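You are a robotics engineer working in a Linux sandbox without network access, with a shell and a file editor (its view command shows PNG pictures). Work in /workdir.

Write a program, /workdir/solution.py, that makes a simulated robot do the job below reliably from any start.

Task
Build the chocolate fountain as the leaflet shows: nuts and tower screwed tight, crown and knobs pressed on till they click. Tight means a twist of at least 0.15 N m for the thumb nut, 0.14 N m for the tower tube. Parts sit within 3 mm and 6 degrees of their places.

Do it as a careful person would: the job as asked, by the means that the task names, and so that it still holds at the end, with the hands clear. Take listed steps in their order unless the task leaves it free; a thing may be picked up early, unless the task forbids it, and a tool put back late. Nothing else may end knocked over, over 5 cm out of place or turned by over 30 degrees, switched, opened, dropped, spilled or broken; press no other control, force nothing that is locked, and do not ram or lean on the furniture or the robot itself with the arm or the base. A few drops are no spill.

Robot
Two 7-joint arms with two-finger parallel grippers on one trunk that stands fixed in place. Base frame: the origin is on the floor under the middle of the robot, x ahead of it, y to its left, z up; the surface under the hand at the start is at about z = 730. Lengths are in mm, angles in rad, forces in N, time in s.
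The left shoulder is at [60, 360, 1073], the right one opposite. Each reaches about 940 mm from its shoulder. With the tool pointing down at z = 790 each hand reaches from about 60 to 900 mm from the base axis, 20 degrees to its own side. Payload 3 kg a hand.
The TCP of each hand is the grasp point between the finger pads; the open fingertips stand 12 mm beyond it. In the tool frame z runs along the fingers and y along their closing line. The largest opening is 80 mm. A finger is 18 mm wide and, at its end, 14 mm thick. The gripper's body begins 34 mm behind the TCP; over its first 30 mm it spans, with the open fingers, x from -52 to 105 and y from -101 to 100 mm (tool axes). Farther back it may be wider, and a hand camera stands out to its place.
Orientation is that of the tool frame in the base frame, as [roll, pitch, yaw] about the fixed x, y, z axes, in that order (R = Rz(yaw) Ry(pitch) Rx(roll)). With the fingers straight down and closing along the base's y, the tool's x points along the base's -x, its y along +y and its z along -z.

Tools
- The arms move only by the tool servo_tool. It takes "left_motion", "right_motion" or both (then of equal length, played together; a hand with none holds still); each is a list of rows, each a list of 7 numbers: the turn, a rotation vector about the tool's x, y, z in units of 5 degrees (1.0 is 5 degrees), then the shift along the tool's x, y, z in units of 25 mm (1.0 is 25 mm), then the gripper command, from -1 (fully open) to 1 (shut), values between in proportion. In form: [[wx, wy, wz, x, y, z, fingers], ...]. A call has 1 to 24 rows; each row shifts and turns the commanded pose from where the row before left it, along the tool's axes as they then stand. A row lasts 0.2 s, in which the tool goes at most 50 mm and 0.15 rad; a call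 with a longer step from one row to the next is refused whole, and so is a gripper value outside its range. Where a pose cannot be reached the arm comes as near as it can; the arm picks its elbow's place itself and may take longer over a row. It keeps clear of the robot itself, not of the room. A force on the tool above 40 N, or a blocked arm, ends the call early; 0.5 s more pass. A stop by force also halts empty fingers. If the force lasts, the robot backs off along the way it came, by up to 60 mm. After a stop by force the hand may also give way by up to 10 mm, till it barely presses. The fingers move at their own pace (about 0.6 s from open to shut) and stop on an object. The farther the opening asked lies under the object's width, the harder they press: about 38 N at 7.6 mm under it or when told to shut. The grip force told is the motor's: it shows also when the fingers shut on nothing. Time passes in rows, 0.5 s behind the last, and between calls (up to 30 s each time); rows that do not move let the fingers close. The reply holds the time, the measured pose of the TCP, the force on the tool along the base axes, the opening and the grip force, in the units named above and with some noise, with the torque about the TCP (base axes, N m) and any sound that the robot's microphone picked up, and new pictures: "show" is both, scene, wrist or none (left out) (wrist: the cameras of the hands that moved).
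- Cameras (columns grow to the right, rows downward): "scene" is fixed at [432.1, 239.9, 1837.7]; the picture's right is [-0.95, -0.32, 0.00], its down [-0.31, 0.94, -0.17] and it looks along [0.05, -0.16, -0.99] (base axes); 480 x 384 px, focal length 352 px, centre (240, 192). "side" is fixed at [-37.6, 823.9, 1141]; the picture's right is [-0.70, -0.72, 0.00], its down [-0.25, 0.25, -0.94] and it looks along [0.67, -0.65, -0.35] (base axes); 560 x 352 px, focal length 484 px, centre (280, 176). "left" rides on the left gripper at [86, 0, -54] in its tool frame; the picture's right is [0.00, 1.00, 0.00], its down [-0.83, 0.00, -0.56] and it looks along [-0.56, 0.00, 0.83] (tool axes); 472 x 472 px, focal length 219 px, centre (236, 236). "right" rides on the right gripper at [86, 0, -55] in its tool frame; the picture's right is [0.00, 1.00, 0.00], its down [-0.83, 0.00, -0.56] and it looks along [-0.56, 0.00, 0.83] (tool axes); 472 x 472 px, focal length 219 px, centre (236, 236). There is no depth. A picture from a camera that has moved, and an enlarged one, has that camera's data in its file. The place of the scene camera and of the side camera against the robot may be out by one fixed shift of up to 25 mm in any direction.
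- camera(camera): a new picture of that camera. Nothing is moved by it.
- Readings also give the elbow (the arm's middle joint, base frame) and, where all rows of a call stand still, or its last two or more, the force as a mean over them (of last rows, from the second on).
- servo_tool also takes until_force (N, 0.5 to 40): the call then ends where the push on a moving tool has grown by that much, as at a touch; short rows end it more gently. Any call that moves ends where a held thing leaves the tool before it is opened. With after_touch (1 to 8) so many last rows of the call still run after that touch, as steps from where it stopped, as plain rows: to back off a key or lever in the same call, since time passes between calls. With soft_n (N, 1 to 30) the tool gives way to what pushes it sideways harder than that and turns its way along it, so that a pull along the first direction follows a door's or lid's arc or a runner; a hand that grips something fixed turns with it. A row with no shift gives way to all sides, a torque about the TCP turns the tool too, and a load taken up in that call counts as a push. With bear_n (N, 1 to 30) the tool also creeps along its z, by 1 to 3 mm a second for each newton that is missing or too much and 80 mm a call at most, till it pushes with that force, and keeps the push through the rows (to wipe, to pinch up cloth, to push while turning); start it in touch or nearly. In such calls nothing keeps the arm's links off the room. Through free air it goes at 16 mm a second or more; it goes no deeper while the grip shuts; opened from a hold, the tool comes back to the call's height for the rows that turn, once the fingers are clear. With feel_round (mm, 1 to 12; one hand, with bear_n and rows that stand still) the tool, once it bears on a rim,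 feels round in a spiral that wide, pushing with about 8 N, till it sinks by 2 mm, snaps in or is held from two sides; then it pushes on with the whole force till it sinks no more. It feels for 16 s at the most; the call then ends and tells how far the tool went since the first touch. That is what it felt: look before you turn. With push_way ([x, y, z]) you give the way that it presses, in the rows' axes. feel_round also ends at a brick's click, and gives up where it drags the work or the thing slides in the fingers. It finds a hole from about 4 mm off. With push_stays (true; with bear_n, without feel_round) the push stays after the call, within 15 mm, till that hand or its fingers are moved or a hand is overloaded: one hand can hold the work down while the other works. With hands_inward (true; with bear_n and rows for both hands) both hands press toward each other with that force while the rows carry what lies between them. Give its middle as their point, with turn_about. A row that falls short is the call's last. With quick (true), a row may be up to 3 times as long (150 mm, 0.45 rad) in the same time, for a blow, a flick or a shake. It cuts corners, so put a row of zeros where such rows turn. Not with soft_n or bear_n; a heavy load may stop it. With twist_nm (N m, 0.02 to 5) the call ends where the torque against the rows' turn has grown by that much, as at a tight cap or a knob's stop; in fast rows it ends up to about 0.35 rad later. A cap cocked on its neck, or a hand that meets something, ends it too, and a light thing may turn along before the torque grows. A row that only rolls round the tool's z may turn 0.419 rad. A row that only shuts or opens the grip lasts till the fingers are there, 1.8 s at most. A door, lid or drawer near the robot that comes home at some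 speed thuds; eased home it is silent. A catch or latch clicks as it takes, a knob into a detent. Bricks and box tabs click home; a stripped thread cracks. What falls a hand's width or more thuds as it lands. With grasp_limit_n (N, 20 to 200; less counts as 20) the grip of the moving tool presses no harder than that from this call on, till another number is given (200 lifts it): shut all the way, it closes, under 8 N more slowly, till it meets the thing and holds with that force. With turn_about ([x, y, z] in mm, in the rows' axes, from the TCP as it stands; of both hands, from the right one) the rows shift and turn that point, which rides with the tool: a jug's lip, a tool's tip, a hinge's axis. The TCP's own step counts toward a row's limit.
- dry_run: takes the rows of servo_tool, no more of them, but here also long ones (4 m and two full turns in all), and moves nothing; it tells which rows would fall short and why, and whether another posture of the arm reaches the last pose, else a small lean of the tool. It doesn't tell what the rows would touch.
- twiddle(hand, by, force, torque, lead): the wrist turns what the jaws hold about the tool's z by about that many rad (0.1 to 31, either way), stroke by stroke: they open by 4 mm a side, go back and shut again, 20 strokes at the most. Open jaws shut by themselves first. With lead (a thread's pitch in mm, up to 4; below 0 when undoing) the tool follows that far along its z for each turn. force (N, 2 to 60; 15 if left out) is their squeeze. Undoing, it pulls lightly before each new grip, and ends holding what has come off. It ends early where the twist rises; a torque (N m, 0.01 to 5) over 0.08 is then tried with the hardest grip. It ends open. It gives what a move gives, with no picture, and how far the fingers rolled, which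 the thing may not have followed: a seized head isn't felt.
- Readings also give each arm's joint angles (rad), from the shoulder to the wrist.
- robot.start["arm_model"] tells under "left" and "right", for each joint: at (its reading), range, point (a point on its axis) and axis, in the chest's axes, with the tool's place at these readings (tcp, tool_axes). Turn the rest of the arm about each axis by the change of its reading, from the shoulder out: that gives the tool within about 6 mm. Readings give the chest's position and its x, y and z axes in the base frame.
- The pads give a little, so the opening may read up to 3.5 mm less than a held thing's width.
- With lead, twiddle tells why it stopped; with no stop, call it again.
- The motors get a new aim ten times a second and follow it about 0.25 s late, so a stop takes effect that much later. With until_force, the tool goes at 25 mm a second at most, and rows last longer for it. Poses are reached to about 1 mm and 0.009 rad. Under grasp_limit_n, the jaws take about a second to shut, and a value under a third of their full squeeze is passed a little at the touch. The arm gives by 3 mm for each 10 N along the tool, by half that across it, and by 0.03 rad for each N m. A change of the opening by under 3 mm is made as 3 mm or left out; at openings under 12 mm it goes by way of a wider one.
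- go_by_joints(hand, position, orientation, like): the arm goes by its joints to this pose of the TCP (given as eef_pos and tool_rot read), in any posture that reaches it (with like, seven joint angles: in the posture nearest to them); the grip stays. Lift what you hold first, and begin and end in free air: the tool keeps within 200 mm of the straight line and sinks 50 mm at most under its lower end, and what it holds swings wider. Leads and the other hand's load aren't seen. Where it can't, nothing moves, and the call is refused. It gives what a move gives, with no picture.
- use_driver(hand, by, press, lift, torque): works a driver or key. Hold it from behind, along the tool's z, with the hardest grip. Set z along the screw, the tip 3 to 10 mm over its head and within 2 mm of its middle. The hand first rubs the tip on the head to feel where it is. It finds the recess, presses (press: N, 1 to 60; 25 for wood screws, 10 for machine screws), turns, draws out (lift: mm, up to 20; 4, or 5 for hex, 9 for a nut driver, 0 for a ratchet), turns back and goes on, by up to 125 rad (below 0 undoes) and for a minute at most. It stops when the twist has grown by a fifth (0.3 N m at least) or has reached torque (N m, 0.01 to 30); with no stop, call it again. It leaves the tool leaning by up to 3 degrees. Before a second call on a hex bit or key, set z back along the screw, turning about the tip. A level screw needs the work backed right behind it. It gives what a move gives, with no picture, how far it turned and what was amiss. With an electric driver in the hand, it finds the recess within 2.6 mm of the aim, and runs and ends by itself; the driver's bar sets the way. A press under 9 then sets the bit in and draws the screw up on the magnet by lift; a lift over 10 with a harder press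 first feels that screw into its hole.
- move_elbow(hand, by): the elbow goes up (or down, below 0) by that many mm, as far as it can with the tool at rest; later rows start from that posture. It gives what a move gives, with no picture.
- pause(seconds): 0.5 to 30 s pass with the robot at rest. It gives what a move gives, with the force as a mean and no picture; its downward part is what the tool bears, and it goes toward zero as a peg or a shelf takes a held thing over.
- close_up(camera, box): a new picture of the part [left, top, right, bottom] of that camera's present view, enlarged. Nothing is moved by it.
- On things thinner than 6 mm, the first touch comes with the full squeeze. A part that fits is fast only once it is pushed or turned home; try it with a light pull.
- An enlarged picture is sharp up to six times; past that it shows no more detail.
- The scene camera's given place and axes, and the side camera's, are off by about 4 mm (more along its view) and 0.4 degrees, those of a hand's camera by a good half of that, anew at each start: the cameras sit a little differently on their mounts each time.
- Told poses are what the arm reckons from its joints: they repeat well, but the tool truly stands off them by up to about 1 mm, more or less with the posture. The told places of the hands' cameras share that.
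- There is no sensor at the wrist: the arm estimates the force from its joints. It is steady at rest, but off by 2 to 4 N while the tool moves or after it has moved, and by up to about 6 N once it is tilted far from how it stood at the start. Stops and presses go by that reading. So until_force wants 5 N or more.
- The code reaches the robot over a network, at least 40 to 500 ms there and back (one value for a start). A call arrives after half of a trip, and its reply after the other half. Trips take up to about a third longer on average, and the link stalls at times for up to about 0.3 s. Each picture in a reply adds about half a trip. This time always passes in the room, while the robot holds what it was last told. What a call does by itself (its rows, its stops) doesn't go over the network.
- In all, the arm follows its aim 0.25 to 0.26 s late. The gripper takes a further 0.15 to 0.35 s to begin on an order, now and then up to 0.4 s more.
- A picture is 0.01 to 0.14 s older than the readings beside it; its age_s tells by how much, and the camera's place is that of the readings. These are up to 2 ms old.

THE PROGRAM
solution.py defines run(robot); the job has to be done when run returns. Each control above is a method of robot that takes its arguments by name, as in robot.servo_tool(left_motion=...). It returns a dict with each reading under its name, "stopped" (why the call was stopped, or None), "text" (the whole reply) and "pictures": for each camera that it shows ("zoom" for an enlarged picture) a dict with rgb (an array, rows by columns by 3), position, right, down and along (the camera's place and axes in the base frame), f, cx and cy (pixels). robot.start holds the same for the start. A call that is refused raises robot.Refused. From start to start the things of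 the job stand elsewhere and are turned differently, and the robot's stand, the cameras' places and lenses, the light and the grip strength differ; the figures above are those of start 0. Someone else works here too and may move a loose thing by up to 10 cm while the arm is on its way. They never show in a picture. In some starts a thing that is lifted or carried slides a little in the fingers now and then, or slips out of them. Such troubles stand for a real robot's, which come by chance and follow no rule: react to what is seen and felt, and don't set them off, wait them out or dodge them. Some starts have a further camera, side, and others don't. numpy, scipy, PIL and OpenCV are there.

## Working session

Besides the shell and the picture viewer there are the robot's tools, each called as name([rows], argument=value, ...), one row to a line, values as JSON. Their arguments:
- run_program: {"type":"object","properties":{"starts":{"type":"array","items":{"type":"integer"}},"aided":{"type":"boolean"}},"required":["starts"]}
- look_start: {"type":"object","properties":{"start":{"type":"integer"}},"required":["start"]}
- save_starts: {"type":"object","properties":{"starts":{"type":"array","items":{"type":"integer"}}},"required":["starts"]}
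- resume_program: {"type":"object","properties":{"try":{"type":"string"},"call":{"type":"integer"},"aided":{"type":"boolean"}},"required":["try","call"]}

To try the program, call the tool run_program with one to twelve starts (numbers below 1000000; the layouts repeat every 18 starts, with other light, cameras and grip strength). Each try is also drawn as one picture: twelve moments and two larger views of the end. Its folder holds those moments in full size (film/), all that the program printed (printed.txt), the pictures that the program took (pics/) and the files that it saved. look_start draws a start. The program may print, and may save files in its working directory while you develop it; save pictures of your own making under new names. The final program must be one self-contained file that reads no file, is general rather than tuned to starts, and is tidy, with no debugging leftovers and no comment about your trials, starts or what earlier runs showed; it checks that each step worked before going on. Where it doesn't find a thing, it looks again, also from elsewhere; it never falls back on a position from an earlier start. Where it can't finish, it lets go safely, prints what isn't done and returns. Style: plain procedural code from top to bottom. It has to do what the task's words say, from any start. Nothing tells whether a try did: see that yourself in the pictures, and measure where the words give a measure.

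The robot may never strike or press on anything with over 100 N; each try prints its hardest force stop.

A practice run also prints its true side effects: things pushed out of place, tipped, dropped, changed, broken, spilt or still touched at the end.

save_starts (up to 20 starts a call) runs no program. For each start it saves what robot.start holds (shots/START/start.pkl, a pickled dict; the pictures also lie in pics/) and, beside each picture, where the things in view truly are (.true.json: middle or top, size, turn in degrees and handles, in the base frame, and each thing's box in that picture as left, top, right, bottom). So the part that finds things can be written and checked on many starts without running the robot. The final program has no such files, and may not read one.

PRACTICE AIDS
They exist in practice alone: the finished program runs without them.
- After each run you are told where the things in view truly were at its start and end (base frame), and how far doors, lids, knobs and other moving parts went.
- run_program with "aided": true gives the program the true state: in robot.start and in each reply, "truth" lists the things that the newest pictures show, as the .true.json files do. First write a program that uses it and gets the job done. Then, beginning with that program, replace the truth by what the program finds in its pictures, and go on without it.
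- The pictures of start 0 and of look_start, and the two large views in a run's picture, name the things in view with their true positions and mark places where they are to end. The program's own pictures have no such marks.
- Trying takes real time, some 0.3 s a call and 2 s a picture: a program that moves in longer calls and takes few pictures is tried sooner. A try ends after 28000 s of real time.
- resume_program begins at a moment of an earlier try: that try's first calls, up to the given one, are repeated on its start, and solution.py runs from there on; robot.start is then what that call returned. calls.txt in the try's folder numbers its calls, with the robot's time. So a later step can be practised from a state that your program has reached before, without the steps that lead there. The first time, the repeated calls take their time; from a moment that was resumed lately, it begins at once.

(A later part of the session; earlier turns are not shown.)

```bash
cd /workdir; cat src/30_find*; cat src/40_survey*
```

```text
# ---------------------------------------------------------------- the parts' shapes, and looking at them

def radius_of(kind):
    return max(radius for radius, _, _ in PARTS[kind]["drums"])


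def core_of(kind):
    """The radius within which nothing else can stand."""
    return 21.5 if kind == "foot" else radius_of(kind)


def height_of(kind):
    return PARTS[kind]["drums"][-1][2]


def rims_of(kind):
    return outline([(radius, z) for radius, *ends in PARTS[kind]["drums"] for z in ends], 12.0, 24)


def is_upright(axes):
    return axes[2, 2] > 0.7


def is_lying(axes):
    return abs(axes[2, 2]) <= 0.7


def resting(kind, axes, spot):
    """A part that is turned so and rests on the level of a spot, with its middle over that."""
    low = (rims_of(kind)[0] @ axes.T)[:, 2].min()
    return {"kind": kind, "at": spot - axes[:, 2] * (1, 1, 0) * height_of(kind) / 2 - low * UP, "axes": axes}


def at_studs(rings):
    return outline([(radius, z, x, y) for radius, z in rings for x, y, _ in STUDS])


def helix(eye):
    """The edge of the auger's flights, as far as the eye sees it."""
    z = np.linspace(38, 118, 180)
    angle = z * 2 * np.pi / AUGER_PITCH
    edge = (np.column_stack([13.3 * np.cos(angle), 13.3 * np.sin(angle), z]),
            np.column_stack([-np.sin(angle), np.cos(angle), np.full(len(z), 0.22)]))
    return unhidden(edge, eye, [(12.3, 0, 102), (6.6, 102, 141.5)])


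def face_of(kind, eye):
    """The part's entry, with what shows from beneath if the eye, in the part's frame, is there."""
    return PARTS[kind] | (PARTS[kind].get("under", {}) if eye[2] < 0 else {})


def shape_of(kind, eye, at, axes):
    """The outline, in its own frame, that a part at this pose shows to the eye."""
    eye = (eye - at) @ axes
    part = face_of(kind, eye)
    if kind == "auger" and axes[2, 2] > 0.9:
        return joined(helix(eye), turned_outline(eye, [(6.6, 110, 141.5)], part["rings"]))
    if kind == "auger":
        return turned_outline(eye, [(12.5, 0, 14), (4, 14, 117), (6.6, 117, 141.5)])
    if kind == "crown" and eye[2] < height_of(kind) + 0.4 * np.hypot(*eye[:2]):
        flare = [(22.8, 16, 29.9), (25.6, 27, 29.9)]
        return unhidden(turned_outline(eye, [(21.5, 0, 20)], part["rings"][:2]), eye, flare)
    if "bores" in part:
        return turned_outline(eye, part["drums"], part["bores"])
    return joined(outline(part["rings"]), at_studs(part["holes"])) if "holes" in part else outline(part["rings"])


def find_part(camera, kind, at, axes, reach, rise=0.3):
    """Find a part within `reach` of this place and within `rise` of its height. One that is not on a level may lean."""
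    shape, lean = shape_of(kind, camera["at"], at, axes), 0.04 * max(rise - 2, 0)
    if is_lying(axes):
        swivel = min(1.8 * reach / height_of(kind), 0.35)
        lengthwise = spin(bearing(axes[:, 2]))
        at, axes, share = locate(camera, shape, at, axes, (reach, reach, rise, 0, 0.03 * rise, swivel), lengthwise)
        if kind == "auger":
            fits = [locate(camera, helix((camera["at"] - at) @ turned), at, turned, (0, 0, 0, 0, 0, 0.6), axes, at)
                    for turned in (axes @ spin(yaw) for yaw in range(6))]
            _, axes, flights = max(fits, key=lambda fit: fit[2])
            share = (share + flights) / 2
        return at, axes, share
    if kind == "auger":
        fits = []
        for turned in (axes @ spin(yaw) for yaw in (0, 2.1, -2.1)):
            shape = shape_of(kind, camera["at"], at, turned)
            there, turned, _ = locate(camera, shape, at, turned, (reach, reach, 0, 0, 0, 1.1), pivot=at)
            for shift, lean in ((3.5, 0.07), (0.5, 0.01)):
                shape = shape_of(kind, camera["at"], there, turned)
                there, turned, share = locate(camera, shape, there, turned, (shift, shift, rise, lean, lean, 0.3))
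            fits.append((there, turned, share))
        return max(fits, key=lambda fit: fit[2])
    if "holes" in PARTS[kind]:
        part = face_of(kind, (camera["at"] - at) @ axes)
        at, axes, _ = locate(camera, outline(part["rings"]), at, axes, (reach, reach, rise, lean, lean, 0))
        shift = 1 + 10 * lean
        _, axes, _ = locate(camera, at_studs(part["holes"]), at, axes, (shift, shift, 0, 0, 0, 1.1), axes, at)
        return locate(camera, shape, at, axes, (1, 1, 0.3 + 10 * lean, lean / 2, lean / 2, 0.05), pivot=at)
    return locate(camera, shape, at, axes, (reach, reach, rise, lean, lean, 0))


def find_either_way(camera, kind, at, axes, reach, rise):
    """Find a long part that lies about so, or end for end."""
    guesses = (at, axes), (at + axes[:, 2] * height_of(kind), axes @ turn((np.pi, 0, 0)))
    return max((find_part(camera, kind, *guess, reach, rise) for guess in guesses), key=lambda fit: fit[2])


def find_fallen(camera, kind, spot, reach, rise):
    """Find a part that rests within `reach` of this spot in any of the ways that it can."""
    fits = []
    for tilt in (0.0, *RESTS.get(kind, ())):
        for way in np.radians(np.arange(0, 360, 30)) if 0 < tilt < 3 else [0.0]:
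            guess = resting(kind, spin(way) @ turn((0, tilt, 0)), spot)
            fits.append(find_part(camera, kind, guess["at"], guess["axes"], reach, rise))
    fits.sort(key=lambda fit: -fit[2])
    at, axes, share = max((find_part(camera, kind, *fit[:2], 2.0, rise) for fit in fits[:6]), key=lambda fit: fit[2])
    if kind.endswith("knob") and not is_lying(axes):
        top = np.append(at[:2], spot[2] + height_of(kind))
        bore, face = (np.median(sample(camera["rgb"], project(camera, outline([(radius, 0)])[0] + top)[None]).sum(2))
                      for radius in (1.2, 7))
        at, axes = (top, turn((np.pi, 0, 0))) if bore < 0.7 * face else (top - height_of(kind) * UP, np.eye(3))
    return at, axes, share


def lens_at(hand, at, axes):
    """The hand's camera, without a picture, when the tool has this pose."""
    lens = LENS[hand]
    opening = NOW[hand + "_opening"] if hand in HELD else JAWS[hand]
    return dict(lens, at=at + axes @ lens["at"], axes=axes @ lens["axes"], tool=(at, axes, opening))


def eye_of(hand):
    return lens_at(hand, *pose(hand))["at"]


def look(hand, points, margin=4.0):
    """An enlarged picture from the hand's camera that takes in these points."""
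    lens = lens_at(hand, *pose(hand))
    shifts = margin * np.array([[1, 1, 0], [1, -1, 0], [-1, 1, 0], [-1, -1, 0]])
    pixels = np.clip(project(lens, np.reshape(points, (-1, 1, 3)) + shifts).reshape(-1, 2), 0, lens["size"])
    half = np.clip(np.ptp(pixels, axis=0).max() / 2 + 3, lens["size"].max() / 12, lens["size"].min() / 2)
    middle = np.clip((pixels.min(0) + pixels.max(0)) / 2, half, lens["size"] - half)
    reply = call("close_up", camera=hand, box=[float(edge) for edge in (*middle - half, *middle + half)])
    return camera_from(reply["pictures"]["zoom"], hand)


def solve_mount(hand, views, height):
    """Set the camera's mount so that all views of one point, of known height, agree. Returns the worst misfit."""
    spread = np.array([3.0, 3.0, 4.0] + [0.005] * 3 + [50, 50, 0.7])
    guess = np.array([0.0] * 6 + [*views[-1][1][:2], height])

    def misses(change):
        numbers, result = guess + change * spread, [change]
        for camera, point in views:
            seen = (point - camera["at"]) @ camera["axes"]
            moved = remounted(camera, numbers[:6])
            due = (numbers[6:] - moved["at"]) @ moved["axes"]
            result += [np.cross(due, seen) / np.linalg.norm(seen) / 0.12, [np.linalg.norm(due) - np.linalg.norm(seen)]]
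        return np.concatenate(result)

    answer = least_squares(misses, np.zeros(9))
    MOUNT[hand] = answer.x[:6] * spread[:6]
    return abs(answer.fun).max()


# ---------------------------------------------------------------- surveying the table

def raised_points(cameras):
    """Points of whatever stands above the table, from three pictures taken a little apart."""
    greys = []
    for camera in cameras:
        light = np.log(camera["rgb"] + 20)
        greys.append(cv2.GaussianBlur(light, (0, 0), 0.8) - cv2.GaussianBlur(light, (0, 0), 5))
    first = cameras[0]
    rows, columns = first["rgb"].shape[:2]
    pixels = np.stack(np.meshgrid(np.arange(columns), np.arange(int(0.8 * rows))), -1) + 0.5
    rays = (np.dstack([(pixels - first["centre"]) / first["f"], np.ones(pixels.shape[:2])]) @ first["axes"].T)
    rays = (rays / np.maximum(-rays[..., 2:], 0.05)).astype(np.float32)
    depths = (first["at"][2] - TABLE) / np.arange(0.38, 2.6, 0.025)
    own = sample(greys[0], pixels)
    costs = np.zeros((len(depths), *pixels.shape[:2]), np.float32)
    for cost, depth in zip(costs, depths):
        for camera, grey in zip(cameras[1:], greys[1:]):
            cost += cv2.blur(abs(sample(grey, project(camera, first["at"] + rays * depth)) - own).sum(2), (7, 7))
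    best = costs.argmin(0)
    points = first["at"] + rays * depths[best][..., None]
    rival = np.where(abs(np.arange(len(depths))[:, None, None] - best) > 3, costs, np.inf).min(0)
    sure = (costs.min(0) + 0.02 < 0.6 * rival) & (abs(cv2.medianBlur(best.astype(np.uint8), 5) - best) < 2)
    for camera in cameras:
        sure &= in_view(camera, points)
    sure = cv2.morphologyEx(sure.astype(np.uint8), cv2.MORPH_OPEN, np.ones((3, 3))) > 0
    return points[sure & (points[..., 2] > TABLE + 18)]


def tints(rgb):
    """Red against green, green against blue, and brightness, as logarithms."""
    red, green, blue = np.moveaxis(np.log(rgb + 8), -1, 0)
    return np.stack([red - green, green - blue, green], -1)


def tints_at(camera, points):
    return tints(sample(camera["rgb"], project(camera, points)[None])[0])


def overhead(camera):
    """The picture redrawn on a level just over the table, a pixel to a millimetre: rows along x, columns along y."""
    xs, ys = np.arange(220.0, 1060.0), np.round(camera["at"][1]) + np.arange(-390.0, 390.0)
    grid = np.stack(np.broadcast_arrays(xs[:, None], ys[None, :], TABLE + 15), -1)
    rgb = sample(cv2.GaussianBlur(camera["rgb"], (0, 0), 0.5), project(camera, grid))
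    seen = in_view(camera, grid)
    tint = tints(rgb)
    wood = np.median(tint[180:560, 240:540][seen[180:560, 240:540]], axis=0)
    return {"grid": grid, "edges": edge_map(rgb) * seen[..., None], "tint": tint, "seen": seen, "wood": wood}


def ring_scores(camera, view, rings):
    """For each place in the overhead view, how well a part with these rings would lie on edges there."""
    eye, grid = camera["at"], view["grid"]
    total, count = np.zeros(grid.shape[:2], np.float32), 0
    for radius, z in rings:
        scale = (eye[2] - grid[0, 0, 2]) / (eye[2] - TABLE - z)
        size = int(radius * scale) + 2
        across, along = np.meshgrid(*2 * [np.arange(-size, size + 1.0)])
        band = np.maximum(1 - abs(np.hypot(across, along) - radius * scale), 0)
        double = 2 * np.arctan2(along, across)
        score = sum(cv2.filter2D(view["edges"][..., k], -1, band * wave(double) / band.sum())
                    for k, wave in enumerate((np.cos, np.sin)))
        total += sample(score, (eye + (grid - eye) * scale - grid[0, 0])[..., 1::-1] + 0.5)
        count += 1
    return total / count


def peaks(score, gap, least, most):
    found = np.argwhere((score == cv2.dilate(score, np.ones((gap, gap)))) & (score > least))
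    return [tuple(index) for index in found[np.argsort(-score[tuple(found.T)])][:most]]


def colour_amiss(camera, kind, at, wood):
    """How far the colour at this place is from that of the part; much, if no bare table is round it."""
    part = PARTS[kind]
    around = tints_at(camera, outline([(core_of(kind) + 12, 0)])[0] + at)
    bare = (abs(around[:, 0] - wood[0]) < 0.17) & (around[:, 1] > wood[1] - 0.28)
    if bare.mean() < 0.3:
        return 1.0
    table = np.append(wood[:2], np.median(around[bare, 2]))
    colour = np.median(tints_at(camera, outline([part["spot"]])[0] + at), axis=0) - table
    return off_colour(colour, kind)


def standing_parts(camera, view, kinds):
    """Where low parts of these kinds seem to stand: by their rings, their colour and their whole outline."""
    found = []
    for kind in kinds:
        score = ring_scores(camera, view, PARTS[kind]["rings"])
        places = [(index, np.append(view["grid"][index][:2], TABLE)) for index in peaks(score, 21, 0.4, 30)]
        ranked = sorted(((score[index] - colour_amiss(camera, kind, at, view["wood"]), at) for index, at in places),
                        key=lambda entry: -entry[0])
        for merit, at in ranked[:5 if kind in ("thumb nut", "sleeve") else 2]:
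            if merit > 0.4:
                at, axes, share = find_part(camera, kind, at, np.eye(3), 2.0, 2.0)
                found.append({"kind": kind, "at": np.append(at[:2], TABLE), "axes": axes, "score": (merit + share) / 2})
    return found


def lying_parts(camera, view, raised, kinds):
    """Where the tube or the auger seems to lie: a pale bar that its outline fits."""
    grid = view["grid"][::3, ::3]
    grey = np.clip((view["wood"] - view["tint"])[..., :2].sum(2) / 0.5, 0, 1) * view["seen"]
    grey = cv2.blur(grey.astype(np.float32), (3, 3))[::3, ::3].copy()
    for thing in THINGS:
        grey[np.linalg.norm(grid - thing["at"] - 15 * UP, axis=2) < core_of(thing["kind"]) + 3] = 0
    across, along = np.meshgrid(*2 * [np.arange(-84.0, 85.0, 3.0)])
    angles, scores = np.radians(np.arange(0, 180, 6)), []
    for angle in angles:
        u, v = along * np.cos(angle) + across * np.sin(angle), across * np.cos(angle) - along * np.sin(angle)
        bar, left, right, ends = (cv2.filter2D(grey, -1, mask / mask.sum()) for mask in (
            (abs(u) < 60) & (abs(v) < 10), (abs(u) < 60) & (abs(v - 25) < 5), (abs(u) < 60) & (abs(v + 25) < 5),
            (abs(abs(u) - 76) < 8) & (abs(v) < 10)))
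        scores.append(bar - 0.5 * np.minimum(left, right) - 0.2 * (left + right) - 0.4 * ends)
    found, best = [], np.max(scores, 0)
    for index, kind, way in itertools.product(peaks(best, 13, 0.2, 20 if kinds & FALLEN else 5), kinds, (0, np.pi)):
        angle = way + angles[np.argmax([score[index] for score in scores])]
        guess = resting(kind, spin(angle) @ turn((0, RESTS[kind][0], 0)), np.append(grid[index][:2], TABLE))
        at, axes, share = find_part(camera, kind, guess["at"], guess["axes"], 13.0, 1.0)
        local = (raised - at) @ axes
        support = ((np.hypot(local[:, 0], local[:, 1]) < 24) & (abs(local[:, 2] - 62) < 62)).sum()
        score = 0.7 * share + 0.3 * best[index] + 0.2 * (min(support / 300, 1) if kind == "tube" else share)
        found.append({"kind": kind, "at": at, "axes": axes, "score": score})
    return found


def tall_parts(camera, raised, kinds, before):
    """Where the auger or the tube seems to stand: something tall and thin that its outline fits."""
    tall = raised[(raised[:, 2] > TABLE + 60) & (raised[:, 2] < TABLE + 165)]
    tall = tall[np.linalg.norm((tall - camera["at"])[:, :2], axis=1) < 480]
    _, first, counts = np.unique(tall[:, :2] // 12, axis=0, return_index=True, return_counts=True)
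    spots = []
    for middle in tall[first[counts > 4]]:
        distance = np.linalg.norm((tall - middle)[:, :2], axis=1)
        near = tall[distance < 32]
        if (distance < 65).sum() < 1.4 * len(near) and all(apart(middle, spot) > 35 for _, spot in spots):
            spots.append((np.percentile(near[:, 2], 90), np.median(near, axis=0)))
    found = []
    for _, spot in sorted(spots, key=lambda entry: -entry[0])[:4]:
        bare = any(thing["kind"] == "auger" and apart(thing["at"], spot) < 25 and thing["at"][2] < TABLE + 6
                   for thing in before)
        for kind in set(LONG) & set(kinds):
            level = TABLE + 12 * (kind == "auger" and not bare)
            at, axes, share = find_part(camera, kind, np.append(spot[:2], level), np.eye(3), 14.0)
            found.append({"kind": kind, "at": at, "axes": axes, "score": share})
    return found


def off_colour(tint, kind):
    return abs(tint - np.clip(tint, *PARTS[kind]["colour"])) @ (2.0, 2.0, 0.7)


def disc(radius):
    return (np.hypot(*np.meshgrid(*2 * [np.arange(-50.0, 51.0)])) < radius).astype(np.float32)


def stray_parts(camera, view, kinds):
    """Where parts of these kinds may have fallen: patches of their colour on the table that their outline fits."""
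    tint = view["tint"] - view["wood"]
    bare = ((abs(tint[..., 0]) < 0.17) & (tint[..., 1] > -0.28) & view["seen"]).astype(np.float32)
    tint[..., 2] -= cv2.blur(tint[..., 2] * bare, (81, 81)) / (cv2.blur(bare, (81, 81)) + 1e-3)
    found = []
    for kind in kinds:
        inner, outer = disc(core_of(kind) + 3), disc(core_of(kind) + 22) - disc(core_of(kind) + 10)
        match = ((off_colour(tint, kind) < 0.1) & view["seen"]).astype(np.float32)
        score = cv2.filter2D(match, -1, inner / inner.sum()) * cv2.filter2D(bare - match, -1, outer / outer.sum())
        for index in peaks(cv2.GaussianBlur(score, (0, 0), 2), 31, 0.15, 8):
            at, axes, share = find_fallen(camera, kind, np.append(view["grid"][index][:2], TABLE), 8.0, 0.5)
            found.append({"kind": kind, "at": at, "axes": axes, "score": share + 0.25 * score[index]})
    return found


def stand_posts(camera, auger):
    """Posts for the auger's stand: its cup, its board and the peg on that."""
    corners = np.array([(-30, -30, 0), (108, -30, 0), (108, 30, 0), (-30, 30, 0)], float)
    edges = [(np.linspace(a, b, 20), np.tile((b - a) / np.linalg.norm(b - a), (20, 1)))
             for a, b in zip(corners, np.roll(corners, 1, axis=0))]
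    at, axes, share = locate(camera, joined(*edges, outline([(11, 21.5, 76, 0)])), auger["at"], np.eye(3),
                             (3, 3, 0, 0, 0, np.pi), pivot=auger["at"])
    posts = [(x, y, 11, 0) for x in np.linspace(-20, 98, 8) for y in (-20, 0, 20)] + [(76, 0, 13, 22)]
    return posts_at([(0, 0, 18.5, 33)] + posts * (share > 0.3), at, axes)


def wide_views(shift):
    """Both cameras look over the table from three places, and then closely. Returns their four pictures each."""
    views = {hand: [] for hand in HANDS}
    for x, out, lean in ((400, 0, -0.25), (490, 0, -0.25), (400, 90, -0.25), (450, 0, 0.15)):
        rows = {}
        for hand, side in zip(HANDS, (1, -1)):
            axes = facing(0, (0, lean, 0))
            at = np.array([x, 30 + side * (250 + out), TABLE + 500]) + shift - axes @ LENS[hand]["at"]
            rows[hand] = rows_through(hand, route(hand, pose(hand), (at, axes), TABLE + 330))
        count = max(len(each) for each in rows.values())
        rows = {hand: each + still(hand, count - len(each)) for hand, each in rows.items()}
        for first in range(0, count, 24):
            reply = call("servo_tool", show="wrist" if lean < 0 and first + 24 >= count else "none",
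                         **{hand + "_motion": each[first:first + 24] for hand, each in rows.items()})
        for hand in HANDS:
            if lean < 0:
                views[hand].append(camera_from(reply["pictures"][hand], hand))
                continue
            side = 0.36 * LENS[hand]["size"][0]
            tiles = [[call("close_up", camera=hand, box=[x, y, x + side, y + side])["pictures"]["zoom"]
                      for x in LENS[hand]["centre"][0] - np.array([side, 0])] for y in (0.0, side)]
            whole = np.vstack([np.hstack([tile["rgb"] for tile in row]) for row in tiles])
            views[hand].append(camera_from(dict(tiles[0][0], rgb=whole), hand))
    return views


def base_yaw(camera, at):
    """Which way the base is turned: its dark panel lies on its -x side."""
    patch = np.array([(x, y, 24.0) for x in range(-135, -85, 10) for y in range(-55, 56, 10)])
    yaws = np.radians(np.arange(0, 360, 2))
    reds = [np.minimum(tints_at(camera, patch @ spin(yaw).T + at) @ (2, 2, 1), 6.0).mean() for yaw in yaws]
    return yaws[np.argmin(reds)]


def find_base(cameras):
    """Note where the base stands, unless it is still where it was measured to be."""
    kind = "base with basin" if FOUNTAIN["on"] else "base"
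    sightings = [(thing, camera) for camera, view in cameras for thing in standing_parts(camera, view, [kind])]
    if not sightings or any(apart(thing["at"], FOUNTAIN["at"]) < 9 for thing, _ in sightings if "at" in FOUNTAIN):
        return
    best = max((thing for thing, _ in sightings), key=lambda thing: thing["score"])
    base, camera = min(((thing, camera) for thing, camera in sightings if apart(thing["at"], best["at"]) < 20),
                       key=lambda entry: abs(entry[0]["at"][1] - entry[1]["at"][1]))
    FOUNTAIN.update(at=base["at"], axes=spin(base_yaw(camera, base["at"])))
    FOUNTAIN.setdefault("home", base["at"])
    rings = outline([(radius, 24) for radius in range(12, 21)])[0]
    reds = [np.percentile(tints_at(camera, on_base(rings + pin))[:, 0], 90) for pin in PINS]
    FOUNTAIN.setdefault("pins", {"red knob": PINS[np.argmax(reds)], "white knob": PINS[np.argmin(reds)]})


def mistakes_about(thing):
    return sum(kind == thing["kind"] and apart(at, thing["at"]) < 12 for kind, at in MISTAKEN)


def admit(sightings, least, wanted, before):
    """Add the most credible sightings to THINGS, as far as such parts are missing and there is room for them."""
    def credit(thing):
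        again = any(other["kind"] == thing["kind"] and apart(middle_of(other), middle_of(thing)) < 15
                    for other in before)
        beyond = min(apart(middle_of(thing), shoulder) for shoulder in SHOULDER.values()) - 820
        return thing["score"] + 0.25 * again - 0.35 * mistakes_about(thing) - max(beyond, 0) / 400

    for thing in sorted(sightings, key=credit, reverse=True):
        missing = wanted.count(thing["kind"]) > sum(other["kind"] == thing["kind"] for other in THINGS)
        taken = [*fountain_posts(FOUNTAIN["on"]), *(post for other in THINGS for post in posts_of(other, True))]
        room = all(apart(middle_of(thing), post) > post[2] + core_of(thing["kind"]) - 14 for post in taken)
        if thing["score"] > least and missing and room:
            THINGS.append(thing)


def take_stock(views, wanted):
    """Fill THINGS and CLUTTER from the wide views. A part that is hidden now is taken to be where it was last seen."""
    raised = np.vstack([raised_points(views[hand][:3]) for hand in HANDS])
    cameras = [(views[hand][3], overhead(views[hand][3])) for hand in HANDS]
    find_base(cameras)
    if "at" not in FOUNTAIN:
        raise Trouble("the base was not found")
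    before = [dict(thing, score=1.0) for thing in THINGS if not mistakes_about(thing)]
    THINGS.clear()
    tall = [thing for camera, _ in cameras for thing in tall_parts(camera, raised, wanted, before)]
    low = [thing for camera, view in cameras for thing in standing_parts(camera, view, set(wanted) - {"tube", "auger"})]
    strays = FALLEN & set(wanted) & set(RESTS) - set(LONG)
    low += [thing for camera, view in cameras for thing in stray_parts(camera, view, strays)]
    if "auger" not in FALLEN:
        admit([thing for thing in tall if thing["kind"] == "auger"], 0.33, wanted, before)
    admit(low, 0.45, wanted, before)
    toppled = {"tube", *FALLEN} & set(LONG) & set(wanted)
    lying = [thing for camera, view in cameras for thing in lying_parts(camera, view, raised, toppled)]
    admit(tall + lying, 0.33, wanted, before)
    admit(before, 0.0, wanted, [])

    known = np.array([*fountain_posts(FOUNTAIN["on"]), *(post for thing in THINGS for post in posts_of(thing))])
    gaps = np.hypot(raised[:, :1] - known[:, 0], raised[:, 1:2] - known[:, 1]) - known[:, 2]
    raised = raised[gaps.min(1) > np.where(raised[:, 2] < TABLE + 45, 32, 16)]
    cells, cell, counts = np.unique(raised[:, :2] // 12, axis=0, return_inverse=True, return_counts=True)
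    CLUTTER[:] = [(*(cells[k] + 0.5) * 12, 4.0, np.percentile(raised[cell.ravel() == k, 2], 75))
                  for k in np.flatnonzero(counts > 3)]
    for thing in THINGS:
        if thing["kind"] == "auger" and is_upright(thing["axes"]) and thing["at"][2] > TABLE + 6:
            camera, _ = min(cameras, key=lambda entry: apart(entry[0]["at"], thing["at"]))
            FOUNTAIN["stand"] = stand_posts(camera, thing)
    CLUTTER.extend(FOUNTAIN.get("stand", []))


def survey(wanted, shift):
    take_stock(wide_views(shift), wanted)
    for hand in HANDS:
        park(hand)
```

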